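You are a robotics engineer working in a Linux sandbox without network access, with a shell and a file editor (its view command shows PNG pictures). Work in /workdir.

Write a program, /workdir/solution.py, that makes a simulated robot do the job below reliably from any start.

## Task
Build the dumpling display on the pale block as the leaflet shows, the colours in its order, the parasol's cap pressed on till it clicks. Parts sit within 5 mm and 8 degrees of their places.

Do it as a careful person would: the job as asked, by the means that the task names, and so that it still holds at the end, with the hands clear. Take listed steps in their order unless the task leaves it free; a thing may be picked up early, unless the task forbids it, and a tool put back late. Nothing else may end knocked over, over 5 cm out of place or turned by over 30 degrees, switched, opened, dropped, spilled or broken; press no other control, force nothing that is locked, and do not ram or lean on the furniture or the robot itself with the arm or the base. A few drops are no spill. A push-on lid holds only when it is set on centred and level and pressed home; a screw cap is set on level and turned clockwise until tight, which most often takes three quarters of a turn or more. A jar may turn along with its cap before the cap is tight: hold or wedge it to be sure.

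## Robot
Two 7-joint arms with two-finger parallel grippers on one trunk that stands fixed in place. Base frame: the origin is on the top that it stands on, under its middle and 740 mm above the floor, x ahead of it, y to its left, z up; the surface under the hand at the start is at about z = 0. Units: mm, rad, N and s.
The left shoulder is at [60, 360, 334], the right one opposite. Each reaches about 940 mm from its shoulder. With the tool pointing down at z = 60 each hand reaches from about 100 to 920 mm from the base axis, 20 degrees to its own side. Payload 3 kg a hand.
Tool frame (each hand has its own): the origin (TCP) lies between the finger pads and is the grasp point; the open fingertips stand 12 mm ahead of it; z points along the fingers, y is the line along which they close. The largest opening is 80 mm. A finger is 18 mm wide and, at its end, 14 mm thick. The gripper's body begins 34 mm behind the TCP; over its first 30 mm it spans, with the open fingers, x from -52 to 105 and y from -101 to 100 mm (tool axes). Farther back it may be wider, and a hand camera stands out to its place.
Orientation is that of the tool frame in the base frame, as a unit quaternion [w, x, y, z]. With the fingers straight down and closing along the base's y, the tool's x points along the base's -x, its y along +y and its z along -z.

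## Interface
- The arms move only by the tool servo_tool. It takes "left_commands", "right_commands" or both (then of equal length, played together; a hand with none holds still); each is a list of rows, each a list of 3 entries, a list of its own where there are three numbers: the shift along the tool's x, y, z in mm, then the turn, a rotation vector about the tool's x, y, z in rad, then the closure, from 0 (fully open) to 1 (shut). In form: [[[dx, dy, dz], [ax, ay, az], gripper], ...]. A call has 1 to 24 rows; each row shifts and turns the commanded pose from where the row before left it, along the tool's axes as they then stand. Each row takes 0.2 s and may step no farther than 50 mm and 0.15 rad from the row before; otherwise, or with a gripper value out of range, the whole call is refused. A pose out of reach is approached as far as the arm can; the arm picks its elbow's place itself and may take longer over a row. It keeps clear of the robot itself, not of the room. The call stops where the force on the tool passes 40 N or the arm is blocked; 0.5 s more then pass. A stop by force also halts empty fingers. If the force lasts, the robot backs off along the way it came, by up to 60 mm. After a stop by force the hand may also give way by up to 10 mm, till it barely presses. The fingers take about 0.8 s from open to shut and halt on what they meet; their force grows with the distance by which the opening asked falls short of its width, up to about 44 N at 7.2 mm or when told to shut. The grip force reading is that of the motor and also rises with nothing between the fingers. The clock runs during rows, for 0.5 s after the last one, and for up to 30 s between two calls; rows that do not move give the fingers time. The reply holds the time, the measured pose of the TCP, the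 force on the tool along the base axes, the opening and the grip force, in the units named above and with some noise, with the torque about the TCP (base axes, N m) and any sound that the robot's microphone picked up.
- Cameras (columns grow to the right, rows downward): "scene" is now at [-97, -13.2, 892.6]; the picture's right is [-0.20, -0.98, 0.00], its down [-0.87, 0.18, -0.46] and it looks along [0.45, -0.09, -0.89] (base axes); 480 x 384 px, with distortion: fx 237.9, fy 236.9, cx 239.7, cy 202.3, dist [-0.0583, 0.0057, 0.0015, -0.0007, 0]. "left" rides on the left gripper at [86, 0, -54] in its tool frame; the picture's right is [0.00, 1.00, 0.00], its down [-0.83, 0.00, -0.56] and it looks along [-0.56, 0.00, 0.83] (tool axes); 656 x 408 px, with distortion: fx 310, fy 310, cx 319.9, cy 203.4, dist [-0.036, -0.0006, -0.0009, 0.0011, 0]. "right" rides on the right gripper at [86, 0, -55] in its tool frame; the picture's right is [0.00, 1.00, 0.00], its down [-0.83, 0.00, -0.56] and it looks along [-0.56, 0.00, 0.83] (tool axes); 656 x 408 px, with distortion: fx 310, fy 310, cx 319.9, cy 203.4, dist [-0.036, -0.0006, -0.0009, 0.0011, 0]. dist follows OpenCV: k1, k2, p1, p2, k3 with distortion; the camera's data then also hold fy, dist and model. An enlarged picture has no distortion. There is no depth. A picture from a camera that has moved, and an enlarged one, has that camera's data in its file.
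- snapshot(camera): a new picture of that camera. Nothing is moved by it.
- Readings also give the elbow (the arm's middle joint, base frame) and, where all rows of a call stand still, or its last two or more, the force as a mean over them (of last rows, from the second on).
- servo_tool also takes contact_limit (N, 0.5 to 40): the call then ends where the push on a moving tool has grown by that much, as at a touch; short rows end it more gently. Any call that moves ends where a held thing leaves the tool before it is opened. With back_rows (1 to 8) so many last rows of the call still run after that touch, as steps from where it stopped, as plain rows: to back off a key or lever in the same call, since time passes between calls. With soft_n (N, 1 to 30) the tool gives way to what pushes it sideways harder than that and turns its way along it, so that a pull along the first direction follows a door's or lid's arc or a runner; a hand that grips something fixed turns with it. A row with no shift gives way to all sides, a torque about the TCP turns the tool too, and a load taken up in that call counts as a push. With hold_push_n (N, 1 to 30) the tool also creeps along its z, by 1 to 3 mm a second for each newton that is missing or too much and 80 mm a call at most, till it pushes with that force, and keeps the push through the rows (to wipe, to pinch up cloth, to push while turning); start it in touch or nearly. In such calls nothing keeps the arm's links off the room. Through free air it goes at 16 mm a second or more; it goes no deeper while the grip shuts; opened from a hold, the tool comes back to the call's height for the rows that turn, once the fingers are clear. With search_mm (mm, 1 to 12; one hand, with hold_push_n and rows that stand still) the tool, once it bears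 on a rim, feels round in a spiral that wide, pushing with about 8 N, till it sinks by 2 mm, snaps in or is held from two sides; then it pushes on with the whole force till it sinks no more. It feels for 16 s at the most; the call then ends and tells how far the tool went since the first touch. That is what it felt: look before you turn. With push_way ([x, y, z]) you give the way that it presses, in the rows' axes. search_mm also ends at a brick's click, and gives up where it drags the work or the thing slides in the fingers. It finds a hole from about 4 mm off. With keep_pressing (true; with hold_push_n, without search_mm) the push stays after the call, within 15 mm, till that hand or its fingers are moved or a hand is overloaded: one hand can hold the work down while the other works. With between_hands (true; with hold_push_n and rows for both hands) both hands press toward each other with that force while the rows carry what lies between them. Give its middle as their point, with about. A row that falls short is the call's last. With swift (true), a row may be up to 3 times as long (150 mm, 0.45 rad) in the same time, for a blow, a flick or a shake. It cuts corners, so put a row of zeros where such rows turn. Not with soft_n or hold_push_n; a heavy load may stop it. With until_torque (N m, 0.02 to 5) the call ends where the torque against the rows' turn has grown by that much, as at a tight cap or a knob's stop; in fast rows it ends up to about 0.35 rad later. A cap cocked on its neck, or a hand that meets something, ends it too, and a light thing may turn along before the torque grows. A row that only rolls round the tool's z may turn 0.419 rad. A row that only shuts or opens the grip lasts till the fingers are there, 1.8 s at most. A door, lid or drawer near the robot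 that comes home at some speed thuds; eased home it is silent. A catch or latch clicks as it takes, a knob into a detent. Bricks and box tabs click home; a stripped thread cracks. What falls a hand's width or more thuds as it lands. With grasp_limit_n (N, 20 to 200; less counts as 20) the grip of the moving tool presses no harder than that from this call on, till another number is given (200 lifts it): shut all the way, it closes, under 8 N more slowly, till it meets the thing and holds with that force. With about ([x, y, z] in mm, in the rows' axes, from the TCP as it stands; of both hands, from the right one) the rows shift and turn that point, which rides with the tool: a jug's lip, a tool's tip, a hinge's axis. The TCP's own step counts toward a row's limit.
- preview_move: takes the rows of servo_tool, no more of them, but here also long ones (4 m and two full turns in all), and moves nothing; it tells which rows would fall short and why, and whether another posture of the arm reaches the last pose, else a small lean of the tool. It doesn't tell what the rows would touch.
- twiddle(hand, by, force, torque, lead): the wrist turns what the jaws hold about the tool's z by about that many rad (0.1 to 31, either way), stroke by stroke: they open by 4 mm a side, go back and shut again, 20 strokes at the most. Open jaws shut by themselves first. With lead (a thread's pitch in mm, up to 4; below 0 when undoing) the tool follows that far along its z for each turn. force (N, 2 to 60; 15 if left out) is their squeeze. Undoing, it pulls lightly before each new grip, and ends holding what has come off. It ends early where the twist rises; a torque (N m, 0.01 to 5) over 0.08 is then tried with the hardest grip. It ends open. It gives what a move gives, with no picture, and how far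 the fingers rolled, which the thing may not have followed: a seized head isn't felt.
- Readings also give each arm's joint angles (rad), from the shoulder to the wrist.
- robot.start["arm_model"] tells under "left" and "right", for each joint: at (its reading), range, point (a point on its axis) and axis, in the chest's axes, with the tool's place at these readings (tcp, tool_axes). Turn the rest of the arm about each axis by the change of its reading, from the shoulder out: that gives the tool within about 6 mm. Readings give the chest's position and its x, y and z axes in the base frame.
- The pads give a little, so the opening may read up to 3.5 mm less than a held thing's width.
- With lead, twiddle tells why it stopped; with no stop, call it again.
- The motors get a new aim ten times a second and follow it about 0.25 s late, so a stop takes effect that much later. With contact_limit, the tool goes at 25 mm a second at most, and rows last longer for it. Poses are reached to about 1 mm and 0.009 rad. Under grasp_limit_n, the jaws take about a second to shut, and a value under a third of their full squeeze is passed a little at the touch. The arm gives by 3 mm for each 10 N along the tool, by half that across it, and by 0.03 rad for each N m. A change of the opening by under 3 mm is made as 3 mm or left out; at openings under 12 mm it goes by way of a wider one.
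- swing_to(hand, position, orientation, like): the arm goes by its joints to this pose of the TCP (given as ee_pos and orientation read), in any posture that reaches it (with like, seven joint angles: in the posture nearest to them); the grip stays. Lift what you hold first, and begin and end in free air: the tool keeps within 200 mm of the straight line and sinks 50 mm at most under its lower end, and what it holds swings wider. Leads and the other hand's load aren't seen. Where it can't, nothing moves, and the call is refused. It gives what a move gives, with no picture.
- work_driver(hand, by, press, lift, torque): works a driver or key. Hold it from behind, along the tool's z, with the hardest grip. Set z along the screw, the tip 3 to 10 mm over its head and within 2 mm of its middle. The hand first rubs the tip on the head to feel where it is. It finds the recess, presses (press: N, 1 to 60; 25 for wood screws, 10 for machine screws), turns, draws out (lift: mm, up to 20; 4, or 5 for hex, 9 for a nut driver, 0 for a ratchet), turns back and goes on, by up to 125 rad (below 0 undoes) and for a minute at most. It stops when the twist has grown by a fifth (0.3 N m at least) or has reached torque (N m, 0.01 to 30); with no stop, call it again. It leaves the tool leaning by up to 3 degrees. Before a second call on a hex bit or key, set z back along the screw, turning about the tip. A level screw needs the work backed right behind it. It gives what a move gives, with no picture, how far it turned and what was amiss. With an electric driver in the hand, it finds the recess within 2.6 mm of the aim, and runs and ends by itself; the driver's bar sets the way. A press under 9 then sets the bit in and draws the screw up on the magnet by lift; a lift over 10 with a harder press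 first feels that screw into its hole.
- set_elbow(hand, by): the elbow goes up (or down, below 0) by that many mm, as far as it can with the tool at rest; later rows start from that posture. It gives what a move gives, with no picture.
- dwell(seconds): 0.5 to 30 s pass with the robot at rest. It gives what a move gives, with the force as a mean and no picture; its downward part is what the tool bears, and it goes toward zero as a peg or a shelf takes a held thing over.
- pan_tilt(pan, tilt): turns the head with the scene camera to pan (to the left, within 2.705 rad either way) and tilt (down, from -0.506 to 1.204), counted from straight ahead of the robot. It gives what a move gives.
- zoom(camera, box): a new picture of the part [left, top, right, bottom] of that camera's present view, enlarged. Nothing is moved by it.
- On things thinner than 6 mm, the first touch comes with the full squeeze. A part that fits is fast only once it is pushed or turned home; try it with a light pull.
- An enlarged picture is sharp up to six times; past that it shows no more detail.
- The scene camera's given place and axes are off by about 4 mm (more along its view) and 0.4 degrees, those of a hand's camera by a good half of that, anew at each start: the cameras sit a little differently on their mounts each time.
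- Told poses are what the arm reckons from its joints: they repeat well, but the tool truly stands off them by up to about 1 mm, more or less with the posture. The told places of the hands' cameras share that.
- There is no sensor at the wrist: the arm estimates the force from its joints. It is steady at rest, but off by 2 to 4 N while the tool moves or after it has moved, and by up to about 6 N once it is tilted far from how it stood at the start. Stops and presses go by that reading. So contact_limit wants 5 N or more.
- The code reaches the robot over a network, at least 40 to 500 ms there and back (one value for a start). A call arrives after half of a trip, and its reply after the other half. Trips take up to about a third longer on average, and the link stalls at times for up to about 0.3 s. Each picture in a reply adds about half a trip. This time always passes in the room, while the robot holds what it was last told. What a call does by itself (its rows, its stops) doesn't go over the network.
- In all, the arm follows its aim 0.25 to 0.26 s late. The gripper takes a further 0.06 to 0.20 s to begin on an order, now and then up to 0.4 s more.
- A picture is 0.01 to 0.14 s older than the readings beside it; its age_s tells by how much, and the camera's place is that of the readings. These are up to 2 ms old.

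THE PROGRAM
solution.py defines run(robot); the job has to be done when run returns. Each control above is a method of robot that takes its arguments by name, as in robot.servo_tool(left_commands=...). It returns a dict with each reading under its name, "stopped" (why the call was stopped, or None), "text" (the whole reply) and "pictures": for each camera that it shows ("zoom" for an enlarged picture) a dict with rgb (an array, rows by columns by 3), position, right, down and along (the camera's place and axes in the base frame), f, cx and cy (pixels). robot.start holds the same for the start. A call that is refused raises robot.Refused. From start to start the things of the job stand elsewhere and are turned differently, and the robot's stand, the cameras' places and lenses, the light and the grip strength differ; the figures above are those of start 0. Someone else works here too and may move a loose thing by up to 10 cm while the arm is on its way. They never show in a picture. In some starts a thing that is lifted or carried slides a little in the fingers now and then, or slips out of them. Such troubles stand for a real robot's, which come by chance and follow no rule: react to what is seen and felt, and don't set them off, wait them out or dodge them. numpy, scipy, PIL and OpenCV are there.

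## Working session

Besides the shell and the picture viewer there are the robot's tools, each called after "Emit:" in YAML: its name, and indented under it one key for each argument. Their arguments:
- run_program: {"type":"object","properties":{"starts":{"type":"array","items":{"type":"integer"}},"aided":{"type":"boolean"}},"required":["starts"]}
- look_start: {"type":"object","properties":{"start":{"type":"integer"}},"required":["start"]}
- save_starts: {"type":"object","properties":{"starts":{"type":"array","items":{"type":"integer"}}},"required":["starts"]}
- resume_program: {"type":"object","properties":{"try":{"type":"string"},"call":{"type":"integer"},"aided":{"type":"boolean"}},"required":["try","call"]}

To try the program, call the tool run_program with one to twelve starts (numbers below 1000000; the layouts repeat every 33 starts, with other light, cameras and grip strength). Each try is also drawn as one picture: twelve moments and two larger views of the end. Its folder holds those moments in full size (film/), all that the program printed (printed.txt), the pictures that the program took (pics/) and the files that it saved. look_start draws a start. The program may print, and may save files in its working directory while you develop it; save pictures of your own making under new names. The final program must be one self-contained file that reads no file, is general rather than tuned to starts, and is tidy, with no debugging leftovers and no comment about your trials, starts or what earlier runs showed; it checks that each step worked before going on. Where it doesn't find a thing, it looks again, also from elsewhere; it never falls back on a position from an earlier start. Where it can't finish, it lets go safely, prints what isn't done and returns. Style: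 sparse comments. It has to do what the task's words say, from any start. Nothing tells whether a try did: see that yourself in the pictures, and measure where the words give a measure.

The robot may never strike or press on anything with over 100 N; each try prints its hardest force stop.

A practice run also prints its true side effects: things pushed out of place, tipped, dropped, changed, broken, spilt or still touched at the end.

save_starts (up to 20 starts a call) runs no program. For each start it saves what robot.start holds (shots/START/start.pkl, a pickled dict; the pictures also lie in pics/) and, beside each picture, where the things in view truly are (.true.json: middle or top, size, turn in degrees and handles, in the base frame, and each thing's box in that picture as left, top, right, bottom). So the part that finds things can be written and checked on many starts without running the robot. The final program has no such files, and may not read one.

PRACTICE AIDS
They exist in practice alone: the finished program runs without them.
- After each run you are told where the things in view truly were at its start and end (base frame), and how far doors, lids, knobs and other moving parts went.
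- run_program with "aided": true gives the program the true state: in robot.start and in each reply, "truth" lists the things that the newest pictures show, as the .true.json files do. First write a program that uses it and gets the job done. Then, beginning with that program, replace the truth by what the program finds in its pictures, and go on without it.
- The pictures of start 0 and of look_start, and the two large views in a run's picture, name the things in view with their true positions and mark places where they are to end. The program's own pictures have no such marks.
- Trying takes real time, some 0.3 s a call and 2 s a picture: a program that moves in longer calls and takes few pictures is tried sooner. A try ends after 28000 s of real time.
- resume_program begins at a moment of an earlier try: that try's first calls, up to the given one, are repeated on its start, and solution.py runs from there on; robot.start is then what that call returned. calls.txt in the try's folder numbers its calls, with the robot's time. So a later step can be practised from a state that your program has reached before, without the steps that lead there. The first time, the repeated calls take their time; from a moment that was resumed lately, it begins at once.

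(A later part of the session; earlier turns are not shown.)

```bash
cd /workdir; cat dev/src/c_arm.py dev/src/d_plan.py
```

```text
# ---------------------------------------------------------------- arms

HAND = np.vstack([
    balls((-21, -101, -52), (21, 101, -34), 9), balls((-24, -103, -100), (24, 103, -50), 24),
    balls((-52, -18, -88), (-32, 18, -50), 10), balls((-28, -103, -152), (28, 103, -96), 28),
    [[88, 0, -56, 21], [64, 0, -70, 11], [48, 0, -77, 11], [32, 0, -85, 11]],
    [[0, 0, -122, 46], [0, 0, -160, 46]]])
FINGER = np.array([[-2.5, 7, 5, 7], [2.5, 7, 5, 7], [-2.5, 8, -4, 7.5], [2.5, 8, -4, 7.5],
                   [0, 13, -15, 9.5], [0, 17, -27, 10.5], [-7, 7, 10, 2.8], [7, 7, 10, 2.8]])


def hand_spheres(opening):
    finger = FINGER + [0, opening / 2, 0, 0]
    return np.vstack([HAND, finger, finger * [1, -1, 1, 1]])


class Arm:
    """One arm: its model, its readings and its moves."""

    def __init__(self, robot, side):
        self.robot, self.side = robot, side
        model = robot.start["arm_model"][side]
        chest = pose(robot.start["chest position"])
        chest[:3, :3] = np.transpose(robot.start["chest axes"])
        self.home = np.array(model["at"])
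        self.low, self.high = np.transpose(model["range"])
        self.low[5] = 0  # bent back, the hand comes too near the forearm
        self.points = apply(chest, model["point"])
        self.axes = unit(np.array(model["axis"]) @ chest[:3, :3].T)
        self.skews = np.cross(np.eye(3), self.axes[:, None])
        self.tool = chest @ pose(model["tcp"], Rotation.from_matrix(np.transpose(model["tool_axes"])).as_rotvec())
        self.shoulder = self.points[1]
        self.bodies = self.link_spheres()
        self.mount = np.zeros(6)
        self.closure = 0.0
        self.held = self.grasp = self.in_hand = self.parked = self.table_tint = None
        self.heard_click = False
        self.read(robot.start)

    def link_spheres(self):
        p, a = self.points, self.axes
        forearm = a[4] * ((p[4] - p[3]) @ a[4])
        across = [-1, 0, 1]
        spheres = {
            0: [[*(p[1] - Z * down), radius] for down, radius in ((60, 60), (110, 60), (160, 60), (214, 76), (260, 76))]
            + [[*(p[1] + a[1] * 68 * s), 60] for s in across],
            2: [[*(p[1] + (p[2] - p[1]) * s), 62] for s in (.3, .5, .7, .85)]
            + [[*(p[3] + a[3] * 55 * s), 60] for s in across],
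            4: [[*(p[4] - forearm * s), 60] for s in (.85, .7, .55, .4)]
            + [[*(p[4] - forearm * s + a[5] * 70 * t), 56] for s in (0, .2) for t in across],
            5: [[*(p[6] + unit(p[6] - spot(self.tool)) * up), 48] for up in (75, 105, 140)]}
        return {link: np.array(rows) for link, rows in spheres.items()}

    def links(self, q):
        turn = (q - self.home)[..., None, None]
        R = np.eye(3) + np.sin(turn) * self.skews + (1 - np.cos(turn)) * (self.skews @ self.skews)
        T = np.zeros(q.shape + (4, 4))
        T[..., :3, :3] = R
        T[..., :3, 3] = self.points - (R @ self.points[..., None])[..., 0]
        T[..., 3, 3] = 1
        for j in range(1, 7):
            T[..., j, :, :] = T[..., j - 1, :, :] @ T[..., j, :, :]
        return T

    def tcp(self, q):
        return self.links(q)[..., 6, :, :] @ self.tool

    def spheres(self, q, links=(0, 2, 4, 5)):
        T = self.links(q)
        return np.concatenate([carry(T[..., j, :, :], self.bodies[j]) for j in links], -2)

    def solve(self, goals, q, steps):
        """Least joint motion from the postures q to the goals; also tells which got there."""
        for _ in range(steps):
            T = self.links(q)
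            tool = T[:, 6] @ self.tool
            axes = (T[..., :3, :3] @ self.axes[..., None])[..., 0]
            points = (T[..., :3, :3] @ self.points[..., None])[..., 0] + spot(T)
            J = np.concatenate([np.cross(axes, spot(tool)[:, None] - points) / 300, axes], -1)
            error = np.hstack([(spot(goals) - spot(tool)) / 300, rotvec_of(goals @ inv(tool))])
            step = (J @ np.linalg.solve(J.transpose(0, 2, 1) @ J + 1e-3 * np.eye(6), error[..., None]))[..., 0]
            q = np.clip(q + step / np.maximum(1, 2 * np.abs(step).max(1, keepdims=True)), self.low, self.high)
        return q, norm(error, axis=1) < 3e-3

    def slack(self, q):
        return np.minimum(q - self.low, self.high - q).min(-1)

    def seeds(self, goals):
        """Postures to solve from: elbow up or swung to a side, wrist turned various ways."""
        wrist = spot(goals) - 200 * goals[:, :3, 2] - self.shoulder
        bearing = np.arctan2(wrist[:, 1], wrist[:, 0]) * np.sign(self.axes[0, 2])
        styles = [[0, 0, 0, 2.2, 0, 1, roll] for roll in (-2.4, -.8, .8)]
        styles += [[s * .6, .3, -s * .6, 2.2, s * t, 1.2, roll] for s in (-1, 1) for t in (-1, 1) for roll in (-2, .4)]
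        return np.array(styles) + bearing[:, None, None] * np.eye(7)[0]

    def read(self, reply):
        w, x, y, z = reply[self.side + "_orientation"]
        self.pose = pose(reply[self.side + "_ee_pos"], Rotation.from_quat([x, y, z, w]).as_rotvec())
        self.q = np.array(reply[self.side + "_joint angles"])
        self.width = reply[self.side + "_gripper_width"]
        self.heard_click |= any(sound in str(reply.get("heard")) for sound in ("snap", "click"))
        return reply

    def servo(self, rows, **options):
        rows = [[list(map(float, step)), list(map(float, turn)), closure] for step, turn, closure in rows]
        return self.read(self.robot.servo_tool(**{self.side + "_commands": rows}, **options))

    def slide(self, *goals, step=45, **options):
        """Goes straight through the goals; tells whether it was stopped on the way."""
        path = [self.pose]
        for goal in goals:
            way = inv(path[-1]) @ goal
            count = int(max(norm(spot(way)) / step, norm(rotvec_of(way)) / .13)) + 1
            path += list(blend(path[-1], goal, np.arange(1, count + 1) / count))
        steps = inv(path[:-1]) @ np.array(path[1:])
        rows = list(zip(spot(steps), rotvec_of(steps), itertools.repeat(self.closure)))
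        return any(self.servo(rows[i:i + 24], **options)["stopped"] for i in range(0, len(rows), 24))

    def settle(self, goal, point, within):
        """Brings a point of the tool frame over where the goal has it, always from one side, as the joints stick."""
        aim = goal
        for _ in range(4):
            aside = unit(np.cross(Z, spot(goal) - self.shoulder)) * 3 + Z * 6
            self.slide(pose(aside) @ aim, aim, step=20)
            miss = (apply(goal, point) - apply(self.pose, point)) * [1, 1, 0]
            if norm(miss) < within:
                break
            aim = pose(miss) @ self.pose

    def open(self, *widths):
        closures = np.clip(1 - np.array(widths) / 80, 0, 1).tolist()
        if closures != [self.closure]:
            self.closure = closures[-1]
            self.servo([(np.zeros(3), np.zeros(3), closure) for closure in closures])

    def let_go(self):
        """Opens by a little at first, so that what is left standing can't be flicked over."""
        self.open(*[self.grasp.width + 3.8] * 3, self.grasp.opening)
        self.held = None

    def hand(self, opening=None):
        """Spheres, in the tool frame, for the hand and what it holds."""
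        load = carry(self.in_hand, self.held.shape.spheres) if self.held else np.zeros((0, 4))
        return np.vstack([hand_spheres(self.width if opening is None else opening), load])

    def outline(self, q):
        return np.vstack([self.spheres(q), carry(self.tcp(q), hand_spheres(60))])

    def swing_call(self, q, goal):
        x, y, z, w = Rotation.from_matrix(goal[:3, :3]).as_quat().tolist()
        return self.read(self.robot.swing_to(hand=self.side, position=spot(goal).tolist(),
                                             orientation=[w, x, y, z], like=q.tolist()))

    def swing(self, q, goal=None):
        """Goes by the joints to the posture q, in two halves if need be; tells whether the robot allowed it."""
        goal, origin = self.tcp(q) if goal is None else goal, (self.q, self.pose)
        try:
            stopped = self.swing_call(q, goal)["stopped"]
        except self.robot.Refused:
            return np.abs(q - self.q).max() > 1.2 and self.swing((self.q + q) / 2) and self.swing(q, goal)
        if stopped:
            with contextlib.suppress(self.robot.Refused):
                self.swing_call(*origin)
            raise Trouble(f"the {self.side} arm was stopped on its way")
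        return True
# ---------------------------------------------------------------- planning

def crowding(gap):
    return 12 * (1 - np.clip(gap, 0, ROOMY) / ROOMY) ** 6 + np.where(gap > 0, 0, np.inf)


def robot_clearance(arm, q, hand, solids, other):
    """Gaps at the postures q: of the arm to the room, and of arm and hand to the robot."""
    links = arm.spheres(q, (2, 4, 5))
    outer = np.concatenate([arm.spheres(q, (4, 5)), carry(arm.tcp(q), hand)], 1)
    own = arm.spheres(q, (0,))
    to_own = norm(outer[:, :, None, :3] - own[:, None, :, :3], axis=-1) - outer[:, :, None, 3] - own[:, None, :, 3]
    moving = np.concatenate([links, outer], 1)
    to_other = cdist(moving[..., :3].reshape(-1, 3), other[:, :3]) - other[:, 3]
    to_other = to_other.min(1).reshape(moving.shape[:2]) - moving[..., 3]
    return clearance(links, solids), np.minimum(to_own.min((1, 2)) - 10, to_other.min(1) - 27)


def tightness(routes, opening, solids, beside_fingers):
    """How crowded the hand is along each route of tool poses."""
    body, fingers = np.split(hand_spheres(opening), [len(HAND)])
    return (crowding(clearance(carry(routes, body), solids).min(1))
            + crowding(2.5 * clearance(carry(routes, fingers), beside_fingers).min(1)) / 2)


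def rate(arm, routes, rough, solids, other):
    """Cost of each straight route of the tool, and the posture for its outer end.

    A route lists tool poses from the work outward. Only those with a low rough cost are solved for.
    """
    cost = np.full(len(routes), np.inf)
    postures = np.zeros((len(routes), 7))
    order = [i for i in np.argsort(rough) if np.isfinite(rough[i])]
    for batch in (order[i:i + 60] for i in range(0, len(order), 60)):
        if rough[batch[0]] > cost.min() + 2:
            break
        seeds = arm.seeds(routes[batch, 0])
        owner = np.repeat(batch, seeds.shape[1])
        q = seeds.reshape(-1, 7)
        worst = np.zeros(len(q))
        for k in range(routes.shape[1]):
            before = q
            q, reached = arm.solve(routes[owner, k], q, 6 if k else 16)
            keep = reached & (arm.slack(q) > .06) & (q[:, 3] > .8) & ((k == 0) | (norm(q - before, axis=1) < .7))
            q, owner, worst = q[keep], owner[keep], worst[keep]
            if not len(q):
                break
            strain = 4 * np.maximum(0, 1 - arm.slack(q) / .3) ** 2 + 3 * np.maximum(0, 1.3 - q[:, 3])
            to_room, to_robot = robot_clearance(arm, q, HAND, solids, other)
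            strain += 8 * np.maximum(0, 1 - to_robot / 42) + crowding(to_robot)
            worst = np.maximum(worst, crowding(to_room) + strain)
        total = rough[owner] + worst + .3 * np.abs(q - arm.q).max(1) + .5 * np.abs(q[:, 2]) + .2 * np.abs(q[:, 4])
        for i in np.argsort(-total):
            cost[owner[i]], postures[owner[i]] = total[i], q[i]
    return cost, postures


def least_gap(arm, q, hand, solids, other):
    return np.min([clearance(carry(arm.tcp(q), hand), solids), *robot_clearance(arm, q, hand, solids, other)], 0)


def swing_is_clear(arm, a, b, hand, solids, other):
    """Whether all keeps 20 mm away on the way from the posture a to b, less only near a tight end."""
    q = np.linspace(a, b, int(np.abs(b - a).sum() * 25) + 3)
    path, gap = spot(arm.tcp(q)), least_gap(arm, q, hand, solids, other)
    run = np.r_[0, np.cumsum(norm(np.diff(path, axis=0), axis=1))]
    first, last = min(gap[0], .8 * gap[0]), .8 * max(gap[-1], 2)
    need = np.minimum(20, np.minimum(first + .08 * run, last + .08 * (run[-1] - run)) - 1)
    bulge = norm(path - np.linspace(path[0], path[-1], len(q)), axis=1).max()
    return (gap >= need).all() and bulge < 170 and path[:, 2].min() > min(path[0, 2], path[-1, 2]) - 40


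def stops_between(arm, ends):
    """Postures to stop at between two others: over each of them, half way and higher, and scattered around."""
    rng = np.random.default_rng(0)
    tools, level = arm.tcp(ends), [1, 1, 0]
    tries = []
    for q, T in zip(ends, tools):
        inward = unit(340 * X - spot(T) * level)
        tries += [(pose(up * (Z + inward * share)) @ T, q) for up in (50, 110, 190, 280) for share in (0, .5)]
        tries += [(pose(up * (Z + rng.normal(size=3) * level / 3)) @ T @ pose(rotvec=rng.normal(size=3) * up / 900),
                   q + rng.normal(size=7) * up / 900) for up in np.linspace(25, 260, 24)]
    for share, height, reach in itertools.product((.25, .5, .75), (320, 450, 580), (270, 360, 450)):
        q = ends[0] + share * (ends[1] - ends[0])
        T = arm.tcp(q)
        T[:3, 3] = arm.shoulder * level + unit((spot(T) - arm.shoulder) * level) * reach + Z * height
        tries.append((T, q))
    q, reached = arm.solve(*map(np.array, zip(*tries)), 12)
    return q[reached & (arm.slack(q) > .06)]


def find_way(arm, goal, hand, solids, other):
    """Postures to swing through, so as to reach the posture goal without touching anything; none if it can't be."""
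    ends = np.array([arm.q, goal])
    if swing_is_clear(arm, *ends, hand, solids, other):
        return [goal]
    stops = stops_between(arm, ends)
    need = np.clip(least_gap(arm, ends, hand, solids, other).min() - 6, 9, 22)
    nodes = np.vstack([ends, stops[least_gap(arm, stops, hand, solids, other) > need]])
    places = spot(arm.tcp(nodes))
    length = cdist(nodes, nodes, "chebyshev") + cdist(places, places) / 1000 + .4
    clear = set()
    while True:
        _, previous = dijkstra(np.where(np.isfinite(length), length, 0), indices=0, return_predecessors=True)
        if previous[1] < 0:
            return []
        way = [1]
        while way[0]:
            way.insert(0, previous[way[0]])
        for leg in zip(way, way[1:]):
            if leg not in clear and not swing_is_clear(arm, *nodes[list(leg)], hand, solids, other):
                length[leg] = np.inf
                break
            clear.add(leg)
        else:
            return list(nodes[way[1:]])
```

```bash
cd /workdir; cat dev/src/e_vision.py dev/src/f_find.py
```

```text
# ---------------------------------------------------------------- vision

CAMERA = shift(86, 0, -54.5) @ spin(Y, -34.2) @ spin(Z, 90)
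FINGER_PIECES = [np.array(list(itertools.product((-9.5, 9.5), (0, 15), (-8, 11)))),
                 np.array([(x, y, z) for x in (-11.5, 11.5) for y, z in ((7, -8), (17, -8), (14, -27), (28, -27))]),
                 np.array(list(itertools.product((-12, 12), (0, 28), (-36, -26))))]


class View:
    """A picture with its camera, and the fingers that stand in it."""

    def __init__(self, picture, arm=None):
        self.rgb = np.ascontiguousarray(picture["rgb"], np.uint8)
        self.size = np.array(self.rgb.shape[1::-1])
        axes = np.transpose([picture["right"], picture["down"], picture["along"]])
        self.told = pose(picture["position"], Rotation.from_matrix(axes).as_rotvec())
        self.focal = np.array([picture["f"], picture.get("fy", picture["f"])], float)
        self.middle = np.array([picture["cx"], picture["cy"]], float)
        self.lens = np.array(picture.get("dist", np.zeros(5)), float)
        self.image = cv2.GaussianBlur(self.rgb.astype(np.float32), (0, 0), .7)
        self.logs = np.log(self.image + 6)
        self.slopes = {}
        self.grain = max(.06, float(np.median(np.sqrt(self.tensor(0)[..., [0, 2]].sum(2)))))
        self.arm, self.fingers = arm, []
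        if arm:
            self.tool = arm.pose
            self.fingers = [apply(arm.pose, (piece + Y * arm.width / 2) * [1, side, 1])
                            for piece in FINGER_PIECES for side in (1, -1)]
        self.place(arm.mount if arm else np.zeros(6))

    def place(self, mount):
        self.camera = self.told @ pose(mount[:3], mount[3:])
        self.eye = spot(self.camera)

    def project(self, points):
        v = (np.asarray(points, float) - self.eye) @ self.camera[:3, :3]
        depth = np.maximum(v[..., 2], 1)
        x, y = v[..., 0] / depth, v[..., 1] / depth
        r = np.minimum(x * x + y * y, 2.5)
        k1, k2, p1, p2, k3 = self.lens
        gain = 1 + r * (k1 + r * (k2 + r * k3))
        bent = [x * gain + 2 * p1 * x * y + p2 * (r + 2 * x * x), y * gain + p1 * (r + 2 * y * y) + 2 * p2 * x * y]
        return np.clip(np.stack(bent, -1) * self.focal + self.middle, -2e4, 2e4)

    def sample(self, image, uv):
        flat = np.resize(uv.astype(np.float32), (uv.size // 2000 + 1, 1000, 2))
        values = cv2.remap(image, flat, None, cv2.INTER_LINEAR, borderMode=cv2.BORDER_REPLICATE)
        return values.reshape(-1, *image.shape[2:])[:uv.size // 2].reshape(uv.shape[:-1] + image.shape[2:])

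    def hull(self, points):
        return cv2.convexHull(self.project(points).astype(np.float32), returnPoints=False)[:, 0]

    def open_parts(self, pieces=(), margin=2):
        """A map that is 1 where neither the fingers nor these convex pieces are in the way."""
        free = np.ones(self.rgb.shape[:2], np.uint8)
        for piece in [*self.fingers, *pieces]:
            if ((piece - self.eye) @ self.camera[:3, 2]).min() > 5:
                cv2.fillConvexPoly(free, self.project(piece)[self.hull(piece)].round().astype(np.int32), 0)
        free[[0, -1]] = free[:, [0, -1]] = 0
        return cv2.erode(free, np.ones((2 * margin + 1,) * 2, np.uint8)).astype(np.float32)

    def tensor(self, blur):
        if blur not in self.slopes:
            image = np.sqrt((cv2.GaussianBlur(self.image, (0, 0), blur) if blur else self.image) + 6)
            du, dv = (cv2.Sobel(image, cv2.CV_32F, a, 1 - a) * (1 + blur) / 8 for a in (1, 0))
            self.slopes[blur] = np.stack([(du * du).sum(2), (du * dv).sum(2), (dv * dv).sum(2)], -1)
        return self.slopes[blur]

    def edginess(self, uv, normals, blur):
        """From 0 to 1: how clearly an edge with these normals runs through these pixels."""
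        a, b, c = np.moveaxis(self.sample(self.tensor(blur), uv), -1, 0)
        u, v = normals[..., 0], normals[..., 1]
        across = np.maximum(a * u * u + 2 * b * u * v + c * v * v, 0)
        strength = np.maximum(np.sqrt(across) - np.sqrt(np.maximum(a + c - across, 0)), 0)
        return strength / (strength + 3 * self.grain)

    def edges(self, uv, normals, reach):
        """The offset of the best edge along each normal, and how far it is to be trusted."""
        offsets = np.arange(-reach - 1, reach + 1.1, .5)
        lines = uv[:, None] + normals[:, None] * offsets[:, None]
        along = normals[:, None, ::-1] * [1, -1]
        profile = sum(self.sample(self.image, lines + along * k) for k in (-1.5, 0, 1.5)) / 3
        slope = norm((profile[:, 2:] - profile[:, :-2]) / (2 * np.sqrt(profile.mean(1, keepdims=True) + 6)), axis=2)
        before, here, after = slope[:, :-2], slope[:, 1:-1], slope[:, 2:]
        offsets = offsets[2:-2]
        merit = here * ((here >= before) & (here > after))
        pick = np.arange(len(uv)), np.argmax(np.sqrt(merit) * np.exp(-.7 * (offsets / reach) ** 2), 1)
        shifted = (before - after)[pick] / np.minimum((before - 2 * here + after)[pick], -1e-6) / 4
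        return offsets[pick[1]] + np.clip(shifted, -.5, .5), merit[pick] ** 2 / (merit[pick] ** 2 + (2 * self.grain) ** 2)


class Outline:
    """Points, in a shape's own frame, on those of its edges that a view shows."""

    def __init__(self, view, figure, T, free, floor=-np.inf):
        self.view = view
        eye = apply(inv(T), view.eye)
        loops = [hull[view.hull(apply(T, hull))] for hull in figure.hulls]
        loops += [mark for mark, facing in figure.marks if unit(eye - mark.mean(0)) @ facing > .15]
        rows = [np.zeros((0, 7))]
        for k, loop in enumerate(loops):
            uv, sides = view.project(apply(T, loop)), np.roll(loop, -1, 0) - loop
            run = np.r_[0, np.cumsum(np.minimum(norm(np.roll(uv, -1, 0) - uv, axis=1), 900))]
            side, share = np.divmod(np.interp(np.arange(1.5, run[-1], max(3, run[-1] / 200)), run, np.arange(len(run))), 1)
            side = side.astype(int)
            rows.append(np.c_[loop[side] + sides[side] * share[:, None], unit(sides[side]), np.full(len(side), k)])
        rows = np.vstack(rows)
        places = apply(T, rows[:, :3])
        rows = rows[(view.sample(free, view.project(places)) > .5) & (places[:, 2] > floor)]
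        rows = rows[~figure.hides(rows[:, :3], eye)]
        self.points, self.outer = rows[:, :3], rows[:, 6] < len(figure.hulls)
        self.pixels = self.seen_at(T)
        self.normals = unit(view.project(apply(T, self.points + .05 * rows[:, 3:6])) - self.pixels)[:, ::-1] * [1, -1]
        sort = (np.arctan2(*self.normals.T) / np.pi * 4).round().astype(int) % 8 + 8 * rows[:, 6].astype(int)
        self.weights = np.bincount(sort, minlength=1)[sort] ** -.5

    def seen_at(self, T):
        return self.view.project(apply(T, self.points))

    def slide(self, T):
        return ((self.seen_at(T) - self.pixels) * self.normals).sum(-1)


def in_sight(view, figure, T, behind=(), floor=-np.inf):
    return len(Outline(view, figure, T, view.open_parts(behind), floor).points) > 55


def robust_step(slopes, offsets, trust, so_far, reach):
    """Least squares in units of the prior's spread, paying ever less heed to stray edges."""
    step = np.zeros(slopes.shape[1])
    for scale in np.geomspace(reach, max(.6, reach / 4), 5):
        weighted = slopes.T * trust / (1 + ((offsets - slopes @ step) / scale) ** 2) ** 2
        step = np.linalg.solve(weighted @ slopes + np.eye(len(step)), weighted @ offsets - so_far)
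    return step


def locate(view, figure, guess, spread, frame=None, behind=(), floor=-np.inf):
    """Fits a figure to the edges in a view; gives its pose and the share of its outline that was found.

    spread: how far the guess may be off (shift, then turn in rad) along the axes of frame.
    """
    frame = guess if frame is None else frame
    spread, local = np.array(spread, float), inv(frame) @ guess
    free = view.open_parts(behind)

    def moved(x):
        return frame @ pose(x[..., :3] * spread[:3], x[..., 3:6] * spread[3:]) @ local

    def refine(x):
        x = np.r_[x, 0]
        for reach in (3, 2, 1.5):
            line = Outline(view, figure, moved(x), free, floor)
            if len(line.points) < 8:
                return guess, 0., -1
            offsets, trust = view.edges(line.pixels, line.normals, reach)
            slopes = np.c_[line.slide(moved(x + .01 * np.eye(7)[:6])).T * 100, line.outer * .5]
            offsets = offsets - slopes[:, 6] * x[6]
            step = robust_step(slopes, offsets, trust, x, reach)
            x = x + step
        support = np.average(trust * np.exp(-.5 * ((offsets - slopes @ step) / .7) ** 2), weights=line.weights)
        return moved(x), support, support - .004 * x @ x

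    line = Outline(view, figure, guess, free, floor)
    if len(line.points) < 8:
        return guess, 0.
    some = np.linspace(0, len(line.points) - 1, min(110, len(line.points))).astype(int)
    swing = norm(line.seen_at(moved(np.eye(6))) - line.pixels, axis=2).mean(1) + 1e-6
    rng = np.random.default_rng(0)
    tries = rng.normal(size=(2500, 6)) * 1.3 * (spread > 0)
    for blur in (8, 4, 2, 1, 0):
        if blur > max(2, swing.max() / 4):
            continue
        pixels = view.project(apply(moved(tries), line.points[some]))
        merit = np.average(view.edginess(pixels, line.normals[some], blur), 1, line.weights[some])
        order = np.argsort(.004 * (tries ** 2).sum(1) - merit)[:200]
        apart = cdist(*[pixels[order].reshape(len(order), -1)] * 2) > (1.5 + blur) * np.sqrt(len(some))
        best = [0]
        for i in range(len(order)):
            if len(best) < min(3 + 4 * blur, 11) and apart[i, best].all():
                best.append(i)
        tries = tries[order[best]]
        if blur:
            scatter = np.minimum(.4, .7 * blur / swing) * (spread > 0)
            tries = np.vstack([tries, (tries + rng.normal(size=(90, 1, 6)) * scatter).reshape(-1, 6)])
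    return max((refine(x) for x in tries), key=lambda fit: fit[2])[:2]


def calibrate(views, block):
    """Finds how the hand cameras sit on their mounts, and the block, from several views of it."""
    arms = list(dict.fromkeys(view.arm for view in views))
    spread = np.r_[10, 10, .5, .05, np.tile([3, 3, 3, .005, .005, .005], len(arms))]

    def arrange(x):
        x = x * spread
        for arm, mount in zip(arms, x[4:].reshape(-1, 6)):
            arm.mount = mount
        for view in views:
            view.place(view.arm.mount)
        return block @ pose(x[:3], Z * x[3])

    arrange(np.zeros(len(spread)))
    fits = [locate(view, BLOCK, block, (8, 8, 3, .004, .004, .015)) for view in views]
    fits = [(view, Outline(view, BLOCK, T, view.open_parts())) for view, (T, support) in zip(views, fits) if support > .4]
    if any(sum(view.arm is arm for view, _ in fits) < 2 for arm in arms):
        raise Trouble("the hand cameras do not see the block")
    x = np.zeros(len(spread))
    for reach in (30, 10, 4, 2, 1.5):
        found = [view.edges(line.pixels, line.normals, 1.5) for view, line in fits]

        def slides(x):
            T = arrange(x)
            return np.concatenate([line.slide(T) for _, line in fits])

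        now = slides(x)
        slopes = np.transpose([slides(x + .01 * e) - now for e in np.eye(len(x))]) * 100
        offsets, trust = np.hstack(found)
        x = x + robust_step(slopes, offsets - now, trust * .1, x, reach)
    return arrange(x)


# ---------------------------------------------------------------- finding things

TABLE = (70, 720), (-700, 620)


def table_grid(step, area=TABLE):
    return np.stack(np.meshgrid(*[np.arange(*span, step) for span in area], [0], indexing="ij"), -1)[:, :, 0]


def covers(shape, T, places, margin=0):
    return (np.abs(apply(inv(T), places)) < shape.corners[0].max(0) + margin)[:, :2].all(1)


def peaks(merits, places, apart, count):
    """Indices of the places with the best merits, no two of them near each other."""
    merits, best = merits.copy(), []
    while len(best) < count and len(merits) and merits.max() > 0:
        best.append(merits.argmax())
        merits[norm(places - places[best[-1]], axis=1) < apart] = 0
    return best


def border_of(face):
    return face[:, None] + (np.roll(face, -1, 0) - face)[:, None] * np.linspace(.1, .9, 6)[:, None]


def contrasts(views, mix, face, places, yaws, gap):
    """For each place and yaw, how much a flat face stands out from its surroundings in a mix of the colours."""
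    sides = np.roll(face, -1, 0) - face
    inward = unit(np.cross(np.cross(sides[0], sides[1]), sides))[:, None]
    probes = border_of(face) + np.multiply.outer([gap, -gap], inward)
    merits = np.zeros((len(places), len(yaws)))
    for view in views:
        layers = np.dstack([cv2.GaussianBlur(view.logs @ np.float32(mix), (0, 0), gap / 8), view.open_parts()])
        for merit, yaw in zip(merits.T, yaws):
            inner, outer = view.sample(layers, view.project(places[:, None, None] + apply(spin(Z, yaw), probes)[:, None]))
            contrast = (np.tanh(2.5 * (inner - outer)[..., 0]) * (inner * outer)[..., 1]).mean(2)
            merit += contrast.mean(1) + .5 * contrast.min(1)
    return merits


FIXTURE_LOOKS = {
    "block": ((0, 1, 0), rectangle(360, 96, DECK), np.arange(-102, -77, 6)),
    "leaflet": ((-1, 0, 1.6), PAGE, np.arange(-18, 19, 6)),
    "tray": ((-1.5, 0, 1.2), rectangle(198, 262, 10), np.arange(-130, -49, 8)),
    "rack": ((-2, 0, 1), rectangle(186, 118, DECK * .6), np.arange(-138, -41, 8))}


def find_fixture(views, name, figure, others):
    """Where a fixture stands in wide views, clear of the others (shape, pose); None if it does not show."""
    mix, face, yaws = FIXTURE_LOOKS[name]
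    places = table_grid(14).reshape(-1, 3)
    for shape, T in others:
        places = places[~covers(shape, T, places, 40)]
    merits = contrasts(views, mix, face, places, yaws, 12)
    fits = []
    for i in peaks(merits.max(1) - max(.4, .6 * merits.max()), places, 60, 4):
        nearby = places[i] + table_grid(3, [(-15, 16)] * 2).reshape(-1, 3)
        fine_yaws = yaws[merits[i].argmax()] + np.arange(-6, 7, 1.5)
        fine = contrasts(views, mix, face, nearby, fine_yaws, 6)
        j, k = np.unravel_index(fine.argmax(), fine.shape)
        guess = pose(nearby[j]) @ spin(Z, fine_yaws[k])
        for view in views[1:]:
            shown = view.sample(view.open_parts(), view.project(apply(guess, border_of(face)))).mean()
            T, support = locate(view, figure, guess, (12, 12, 0, 0, 0, .06), floor=FIXTURES[name].length - 3)
            fits.append(((support - .3) * fine.max() * shown, T))
    score, T = max(fits, key=lambda fit: fit[0], default=(0, None))
    return T if score > .04 else None


def find_wall(views, way, distances, spans, behind):
    """How far off a wall stands in this direction, from the dark line at its foot."""
    strip = np.multiply.outer(distances, way)[:, None] + np.multiply.outer(spans, np.abs(np.cross(way, Z)))
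    dips = []
    for view in views:
        shade, free = np.moveaxis(view.sample(np.dstack([view.logs[..., 1], view.open_parts(behind)]),
                                              view.project(strip)), 2, 0)
        dips.append((np.minimum(shade[:-8], shade[8:]) - shade[4:-4]) * free[:-8] * free[8:])
    depth = np.clip(dips, -.1, .3).sum((0, 2))
    return distances[4 + depth.argmax()]


def tints(logs):
    return logs @ np.float32([[1, 0, 0], [-1, -1, 1], [0, 1, 0]])


def table_tint(view):
    return np.median(view.sample(tints(view.logs), view.project(table_grid(10, ((150, 520), (-480, 480))))), (0, 1))


TINT_SPREAD = np.float32([.17, .25, .4])
SHADED_HUES = {"green": (-.38, -.58), "brown": (.33, 0), "white": (-.16, .22), "yellow": (.03, -1.12), "pink": (.3, .37)}


def tint_gap(view, logs, tint):
    return norm((tints(logs) - view.arm.table_tint - np.float32(tint)) / TINT_SPREAD, axis=-1)


def core(shape, points):
    return points * [.55, .55, .8] + Z * shape.length * .1


def colour_of(view, shape, T):
    line = Outline(view, shape, T, view.open_parts())
    points = core(shape, line.points[line.outer]) if line.outer.any() else [Z * shape.length / 2]
    return np.median(view.sample(view.logs, view.project(apply(T, points))), 0)


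def has_tint(view, kind, T):
    """Whether the part at this pose has its kind's tint, and no dumpling of another colour is more like it."""
    logs = colour_of(view, kind.shape, T)
    rivals = [rival for rival in DUMPLINGS.values() if rival.shape is kind.shape]
    return tint_gap(view, logs, kind.tint) <= min([3.4, *[tint_gap(view, logs, rival.tint) for rival in rivals]])


def is_other_colour(view, kind, T):
    """Whether a dumpling right under the hand, perhaps in its shadow, is clearly not of this kind."""
    hue = (tints(colour_of(view, DUMPLING, T)) - view.arm.table_tint)[:2]
    gaps = {DUMPLINGS[colour]: norm((hue - shaded) / TINT_SPREAD[:2]) for colour, shaded in SHADED_HUES.items()}
    return gaps[kind] > min(gaps.values()) + .9


def scan(view, kind, places, behind):
    """Likely spots of a loose part in a view from above: for each its merit, and poses with the likeliest first."""
    like = np.exp(-.5 * tint_gap(view, view.logs, kind.tint) ** 2) * view.open_parts(behind, 0)
    rests = [*kind.rests, *kind.odd_rests]
    middle = apply(rests[0], Z * kind.shape.length / 2)
    places = places[view.sample(cv2.dilate(like, np.ones((9, 9))), view.project(places + middle)) > .25]
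    merits = np.zeros((len(places), len(rests)), np.float32)
    for k, rest in enumerate(rests):
        line = Outline(view, kind.shape, pose(view.eye * [1, 1, 0]) @ rest, np.ones_like(like))
        some = np.flatnonzero(line.outer)[::max(1, line.outer.sum() // 20)]
        rim, inside = apply(rest, line.points[some]), apply(rest, core(kind.shape, line.points[some]))
        for batch in np.array_split(np.arange(len(places)), len(places) // 4000 + 1):
            edged = view.edginess(view.project(places[batch, None] + rim), line.normals[some], 0).mean(1) ** 2
            batch, edged = batch[edged > .015], edged[edged > .015]
            merits[batch, k] = edged * view.sample(like, view.project(places[batch, None] + inside)).mean(1)
    spots = []
    for i in peaks(merits.max(1) - .015, places, max(22, kind.shape.length / 2), 8):
        around = norm(places - places[i], axis=1) < 10
        local = merits[around] * np.where(np.arange(len(rests)) < len(kind.rests), 2, 1)
        likely = [k for k in np.argsort(-local.max(0)) if local[:, k].max() > local.max() / 6]
        spots.append((merits[i].max(), [(pose(places[around][local[:, k].argmax()]) @ rests[k], k >= len(kind.rests))
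                                        for k in likely]))
    return spots
```

```bash
cd /workdir; sed -n 1,330p dev/src/g_job.py
```

```text
# ---------------------------------------------------------------- the job

HOVER = 55
LET_GO = 108
SURE, CLEAR = .42, .62
EASY = 11
LOOKOUTS = [(400, 340, 600, -24), (380, 190, 520, -28), (360, 400, 480, -10)]


def room(back, side, floor=0):
    """The table, the walls ahead and to the right, and the robot's mast and feet."""
    return [box(HERE, 4000, 4000, -100, floor), box(shift(back + 192), 400, 4000, 0, 2000),
            box(shift(0, -side - 192), 4000, 400, 0, 2000), box(shift(-30), 200, 130, 0, 1000),
            drum(shift(60, 360), 78, 0, 140), drum(shift(60, -360), 78, 0, 140)]


def deck_around(T):
    return spot(T) * [1, 1, 0] + rectangle(125, 125, DECK)


class Thing:
    """Its seat is its pose on its base, or on the table if it has none; without a seat it is held or lost."""

    def __init__(self, name, shape):
        self.name, self.shape = name, shape
        self.base = self.seat = None

    @property
    def pose(self):
        return self.base.pose @ self.seat if self.base else self.seat

    @pose.setter
    def pose(self, T):
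        self.seat = inv(self.base.pose) @ T if self.base else T

    def hulls(self):
        return [apply(self.pose, corners) for corners in ([PAGE] if self.shape is LEAFLET else self.shape.corners)]


class Part(Thing):
    """A thing that belongs in the display, at its home: a base and a seat on it."""

    def __init__(self, kind, home, slot=None):
        super().__init__(kind.name, kind.shape)
        self.kind, self.turns, self.home, self.slot = kind, kind.turns, home, slot
        self.base, self.seat = slot or (None, None)
        self.offered = self.done = False
        self.failed = []

    @property
    def place(self):
        """Its pose in a perfect display."""
        base, seat = self.home
        return (base.place if isinstance(base, Part) else base.pose) @ seat


class Job:
    def __init__(self, robot):
        self.robot = robot
        self.arms = [Arm(robot, side) for side in ("left", "right")]
        self.lenses = {arm: View(robot.start["pictures"][arm.side]) for arm in self.arms}
        self.room = room(580, 535, floor=268)  # the least there is, until the walls are seen
        self.walls = None
        self.clicked = False
        self.fixtures = [Thing(name, shape) for name, shape in FIXTURES.items()]
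        self.block, self.leaflet, self.tray, self.rack = self.fixtures
        sticks = [Part(STICKS, (self.block, seat), (self.rack, slot)) for seat, slot in zip(STICK_SLOTS, RACK_STICKS)]
        dumplings = [Part(DUMPLINGS[colour], (stick, shift(z=SHOULDER + DUMPLING.length * row)))
                     for row, colours in enumerate(ROWS) for stick, colour in zip(sticks, colours)]
        sign = Part(SIGNS, (self.block, SIGN_SLOT), (self.rack, RACK_SIGN))
        self.pole = Part(POLES, (self.block, POLE_HOLE), (self.rack, RACK_POLE))
        self.canopy = Part(CANOPIES, (self.pole, shift(z=COLLAR - HUB_FOOT)))
        self.cap = Part(CAPS, (self.pole, shift(z=CAP_SEAT)))
        self.parts = [*sticks, *dumplings, sign, self.pole, self.canopy, self.cap]

    # ---- what stands where

    def things(self):
        return [thing for thing in self.fixtures + self.parts
                if thing.seat is not None and (thing.base is None or thing.base.seat is not None)]

    def riders(self, base):
        return [part for part in self.parts if part.base is base]

    def solids(self, but=()):
        return self.room + [(thing.pose @ T, half) for thing in self.things() if thing not in but
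                            for T, half in thing.shape.solids]

    def other(self, arm):
        return self.arms[1 - self.arms.index(arm)]

    def ground(self, step):
        """Places where a loose part may rest: on the table, or on the tray, the block or the rack."""
        places = table_grid(step).reshape(-1, 3)
        for thing, height in (self.tray, TRAY_FLOOR), (self.block, DECK), (self.rack, DECK):
            places[covers(thing.shape, thing.pose, places), 2] = height
        return places[(places[:, 0] < self.walls[0]) & (places[:, 1] > -self.walls[1])
                      & ~covers(LEAFLET, self.leaflet.pose, places, 10)]

    # ---- looking

    def look(self, arm, points=None, margin=0):
        """A picture from a hand camera, enlarged so as to just hold the points."""
        if points is None:
            return View(self.robot.snapshot(camera=arm.side)["pictures"][arm.side], arm)
        lens = self.lenses[arm]
        lens.told = arm.pose @ CAMERA
        lens.place(arm.mount)
        pixels = np.clip(lens.project(points), 0, lens.size)
        half = lens.size * np.clip(((np.ptp(pixels, axis=0) + 36 + 2 * margin) / lens.size).max(), 1 / 6, 1) / 2
        middle = np.clip((pixels.min(0) + pixels.max(0)) / 2, half, lens.size - half)
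        frame = np.r_[middle - half, middle + half].round().astype(int).tolist()
        return View(self.robot.zoom(camera=arm.side, box=frame)["pictures"]["zoom"], arm)

    def screens(self, view, things):
        """Hulls of the parts that may stand between the camera and these things."""
        def distance(thing):
            return norm(np.vstack(thing.hulls()) - view.eye, axis=1).min()

        arm, reach = view.arm, min(map(distance, things))
        held = [apply(view.tool @ arm.in_hand, hull) for hull in arm.held.shape.corners] if arm.held else []
        return held + [hull for part in self.things() if part in self.parts and part not in things
                       and (things[0] in self.fixtures or distance(part) < reach) and part is not things[0].base
                       for hull in part.hulls()]

    def fit(self, view, thing, about=None, slack=1):
        """Where a view shows a thing that should be near its pose, and how surely: just SURE if it is out of sight."""
        T, figure, things, floor = thing.pose, thing.shape, [thing], -np.inf
        if thing in self.fixtures:
            frame, spread = pose(about), (3, 3, .2, 0, 0, .012)
        elif thing.base in self.fixtures:
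            things += self.riders(thing)
            figure = group(*[(member.shape, inv(T) @ member.pose) for member in things])
            frame, spread, floor = T @ shift(z=11), (1.2, 1.2, .3, .02, .02, .02), DECK
        elif thing.base:
            frame, spread = T, (2, 2, 1.5, .02, .02, 0)
        else:
            turn = 0 if T[2, 2] > .95 and figure is not SIGN else min(.15, 4 / figure.length)
            tilt = turn / 2 if figure is DUMPLING else 0
            frame, spread = pose(apply(T, Z * figure.length / 2)), (4, 4, .3, tilt, tilt, turn)
        spread = np.multiply(spread, (slack, slack, 1, 1, 1, 1))
        behind = self.screens(view, things)
        if not in_sight(view, figure, T, behind, floor):
            return T, SURE
        return locate(view, figure, T, spread, frame, behind, floor)

    def refit(self, view, thing, about):
        """Measures a thing anew, after what it stands on."""
        if thing.base:
            with contextlib.suppress(Trouble):
                self.refit(view, thing.base, about)
        T, support = self.fit(view, thing, about)
        if support < SURE:
            raise Trouble(f"the {thing.name} is not where it was")
        thing.pose = T

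    def turn_about(self, view, part):
        """Takes a part to lie end for end if that fits the view better, and tells whether it does."""
        before, support = part.pose, self.fit(view, part)[1]
        part.pose = before @ shift(z=part.shape.length) @ spin(Y, 180)
        if self.fit(view, part)[1] > max(support, SURE) + .04:
            return True
        part.pose = before
        return False

    def refit_held(self, arm):
        """Measures how the part lies in the fingers; it may have slid, swung or rolled."""
        shape, guess = arm.held.shape, arm.pose @ arm.in_hand
        view = self.look(arm, apply(guess, np.vstack(shape.corners)), margin=12)
        if not in_sight(view, shape, guess):
            return
        frame = arm.pose @ pose(rotvec=Y * np.arctan2(*arm.in_hand[[0, 2], 2]))
        wide = 5, .8, 7, .15 if shape is DUMPLING else .008, .14, .4 if shape is STICK else .02
        snug, slid = (locate(view, shape, guess, spread, frame) for spread in ((1.2, .7, 1, .006, .012, .015), wide))
        T, support = slid if slid[1] > snug[1] + .03 else snug
        if support > SURE:
            arm.in_hand = inv(arm.pose) @ T

    def overview(self, lookout):
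        for arm in self.arms:
            arm.open(0)
            self.park(arm, lookout)
        views = [View(self.robot.snapshot(camera="scene")["pictures"]["scene"]), *map(self.look, self.arms)]
        for view in views[1:]:
            if view.arm.table_tint is None:
                view.arm.table_tint = table_tint(view)
        return views

    def find_fixtures(self, views):
        for k, thing in enumerate(self.fixtures):
            riders = [(part.shape, part.seat) for part in self.riders(thing) if thing is self.rack]
            others = [(other.shape, other.pose) for other in self.fixtures[:k] if other.seat is not None]
            T = find_fixture(views, thing.name, group((thing.shape, HERE), *riders), others)
            if T is not None and not (thing is self.block and thing.seat is not None and near(T, thing.pose, 8, 2)):
                thing.pose = T
        if any(thing.seat is None for thing in self.fixtures):
            return False
        if not self.walls:
            behind, foot = self.leaflet.hulls(), self.leaflet.pose[0, 3]
            back = find_wall(views[1:], X, foot + np.arange(80, 260, 4), np.arange(-520, 520, 10), behind)
            side = find_wall(views[1:], -Y, np.arange(480, 800, 4), np.arange(150, 600, 10), behind)
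            self.walls, self.room = (back, side), room(back, side)
        return True

    def find_seated(self, part):
        """Looks for a part in its slot of the rack and, if it has been brought there, at its home."""
        best, place = CLEAR if part.slot else SURE + .05, (None, None)
        for part.base, part.seat in filter(None, (part.slot, part.offered and part.home)):
            for arm in self.arms if part.base.seat is not None else ():
                view = self.look(arm, np.vstack(part.hulls()))
                T, support = self.fit(view, part, slack=1 if part.slot else 2)
                if support > best and (part.kind is STICKS or has_tint(view, part.kind, T)):
                    best, place = support, (part.base, part.seat)
        part.base, part.seat = place

    def inspect(self, arm, part, poses):
        """Takes a close look at a spot; gives the pose that fits best and how well, or 0 if the tint is wrong."""
        view = self.look(arm, np.vstack([apply(T, np.vstack(part.shape.corners)) for T, _ in poses]))
        fits = []
        for part.seat, odd in poses:
            T, support = self.fit(view, part, slack=.6)
            fits.append((support - .16 * odd, support, T))
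            if part.shape is DUMPLING and not odd and (support > .77 or not part.failed):
                break
        part.seat = None
        _, support, T = max(fits, key=lambda fit: fit[0])
        return support * has_tint(view, part.kind, T), T

    def find_loose(self, views, parts):
        """Scans the table for parts of one kind, and takes a close look at each likely spot."""
        kind, ground = parts[0].kind, self.ground(2.5)
        behind = [hull for thing in self.things() if thing.base or thing is self.leaflet for hull in thing.hulls()]
        spots = [(merit, poses, view.arm) for view in views for merit, poses in scan(view, kind, ground, behind)]
        middle, found = Z * kind.shape.length / 2, []
        taken = [apply(part.pose, Z * part.shape.length / 2) for part in self.things() if part in self.parts]
        for _, poses, arm in sorted(spots, key=lambda likely: -likely[0])[:len(parts) + 6]:
            if sum(support > CLEAR for support, _ in found) == len(parts):
                break
            if all(norm(place - apply(poses[0][0], middle)) > 18 for place in taken):
                support, T = self.inspect(arm, parts[0], poses)
                if support > SURE + .02:
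                    found.append((support, T))
                    taken.append(apply(T, middle))
        for part, (_, T) in zip(parts, sorted(found, key=lambda fit: -fit[0])):
            part.seat = T
            if kind is SIGNS:  # it is alike on both faces
                part.turns = turns(180)

    def survey(self, needed):
        """Finds the fixtures and all loose parts anew, from other lookouts too while a needed part is missing."""
        for part in self.parts:
            if part.base is None:
                part.seat = None
        for lookout in LOOKOUTS:
            views = self.overview(lookout)
            self.find_fixtures(views)
            for part in needed:
                if part.seat is None:
                    self.find_seated(part)
            missing = [part for part in self.parts if part.seat is None]
            for kind in dict.fromkeys(part.kind for part in missing):
                self.find_loose(views[1:], [part for part in missing if part.kind is kind])
            if all(part.seat is not None for part in needed):
                break

    def get_bearings(self):
        for arm in self.arms:
            arm.slide(shift(z=400 - arm.pose[2, 3]) @ arm.pose)
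        if not any(self.find_fixtures(self.overview(lookout)) for lookout in LOOKOUTS):
            raise Trouble("block, leaflet, tray and rack are not all in sight")
        views = []
        for arm, side in zip(self.arms, (-1, 1)):
            self.park(self.other(arm))
            arm.open(80)
            for sector in 110, 25, -60:
                goals = np.array([[pose(apply(self.block.pose, (x, 0, DECK))) @ spin(Y, tilt)
                                   @ tool_pose(Z * 125, side * (sector + turn))]
                                  for x in (-60, 0, 60) for turn in (0, -18, 18) for tilt in (0, 12, 24)])
                with contextlib.suppress(Trouble):
                    self.go(arm, goals, 80)
                    views.append(self.look(arm))
        self.block.pose = calibrate(views, self.block.pose)
        self.survey([part for part in self.parts if not part.slot])

    # ---- moving

    def go(self, arm, routes, opening, mates=()):
        """Takes the hand to the outer end of the best of these routes, and tells which that is."""
        solids, other = self.solids(), self.other(arm)
        rough = tightness(routes, opening, solids, self.solids(mates))
        cost, postures = rate(arm, routes, rough, solids, other.outline(other.q))
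        for best in np.argsort(cost)[:min(5, np.isfinite(cost).sum())]:
            way = find_way(arm, postures[best], arm.hand(), solids, other.outline(other.q))
            if way and all(map(arm.swing, way[:-1])) and arm.swing(way[-1], routes[best, -1]):
                return best
        raise Awkward(f"no room for the {arm.side} hand")

    def park(self, arm, lookout=LOOKOUTS[0]):
        x, y, z, lean = lookout
        goal = tool_pose((x, y * np.sign(arm.shoulder[1]), z), 0, lean)
        if not near(arm.pose, goal, 6, 3):
            self.go(arm, goal[None, None], arm.width)
        if arm.parked is None:
            arm.parked = arm.outline(arm.q)

    def taking(self, part, T, tool):
        """Routes to a part at the pose T, one for each of its turns, and what the fingers may touch."""
        return pose(np.outer([0, .5, 1], Z * HOVER)) @ (T @ part.turns @ tool)[:, None], [part]

    def entry(self, part, base, seat):
        """Where the part is let go, and how far above that it is clear of its base."""
        T = base.pose @ seat if base else seat
        if part.shape is DUMPLING and base:
            T = base.pose @ shift(z=max(seat[2, 3] + 1, LET_GO))
        return T, base.shape.length - (inv(base.pose) @ T)[2, 3] if base else 0

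    def giving(self, part, base, seat, tool):
        """Routes to a seat, one for each turn of the part, and what the fingers may touch."""
        T, depth = self.entry(part, base, seat)
        goals = T @ part.turns @ tool
        routes = pose(np.outer([0, .5, 1], Z * (depth + 26))) @ goals[:, None]
        if part is self.canopy and base:  # it hovers aside, or it would hide the pole
            across = goals[:, :3, 0]
            aside = pose(unit(across * [1, 1, 0]) * -(56 + 33 * across[:, 2:]))
            routes = np.concatenate([routes, aside[:, None] @ routes[:, -1:]], 1)
        return routes, [part]

    def choose(self, part, T, base, seat):
        """The cost, arm and grasp of the best way to bring a part from the pose T to a seat."""
        best = np.inf, None, None
```

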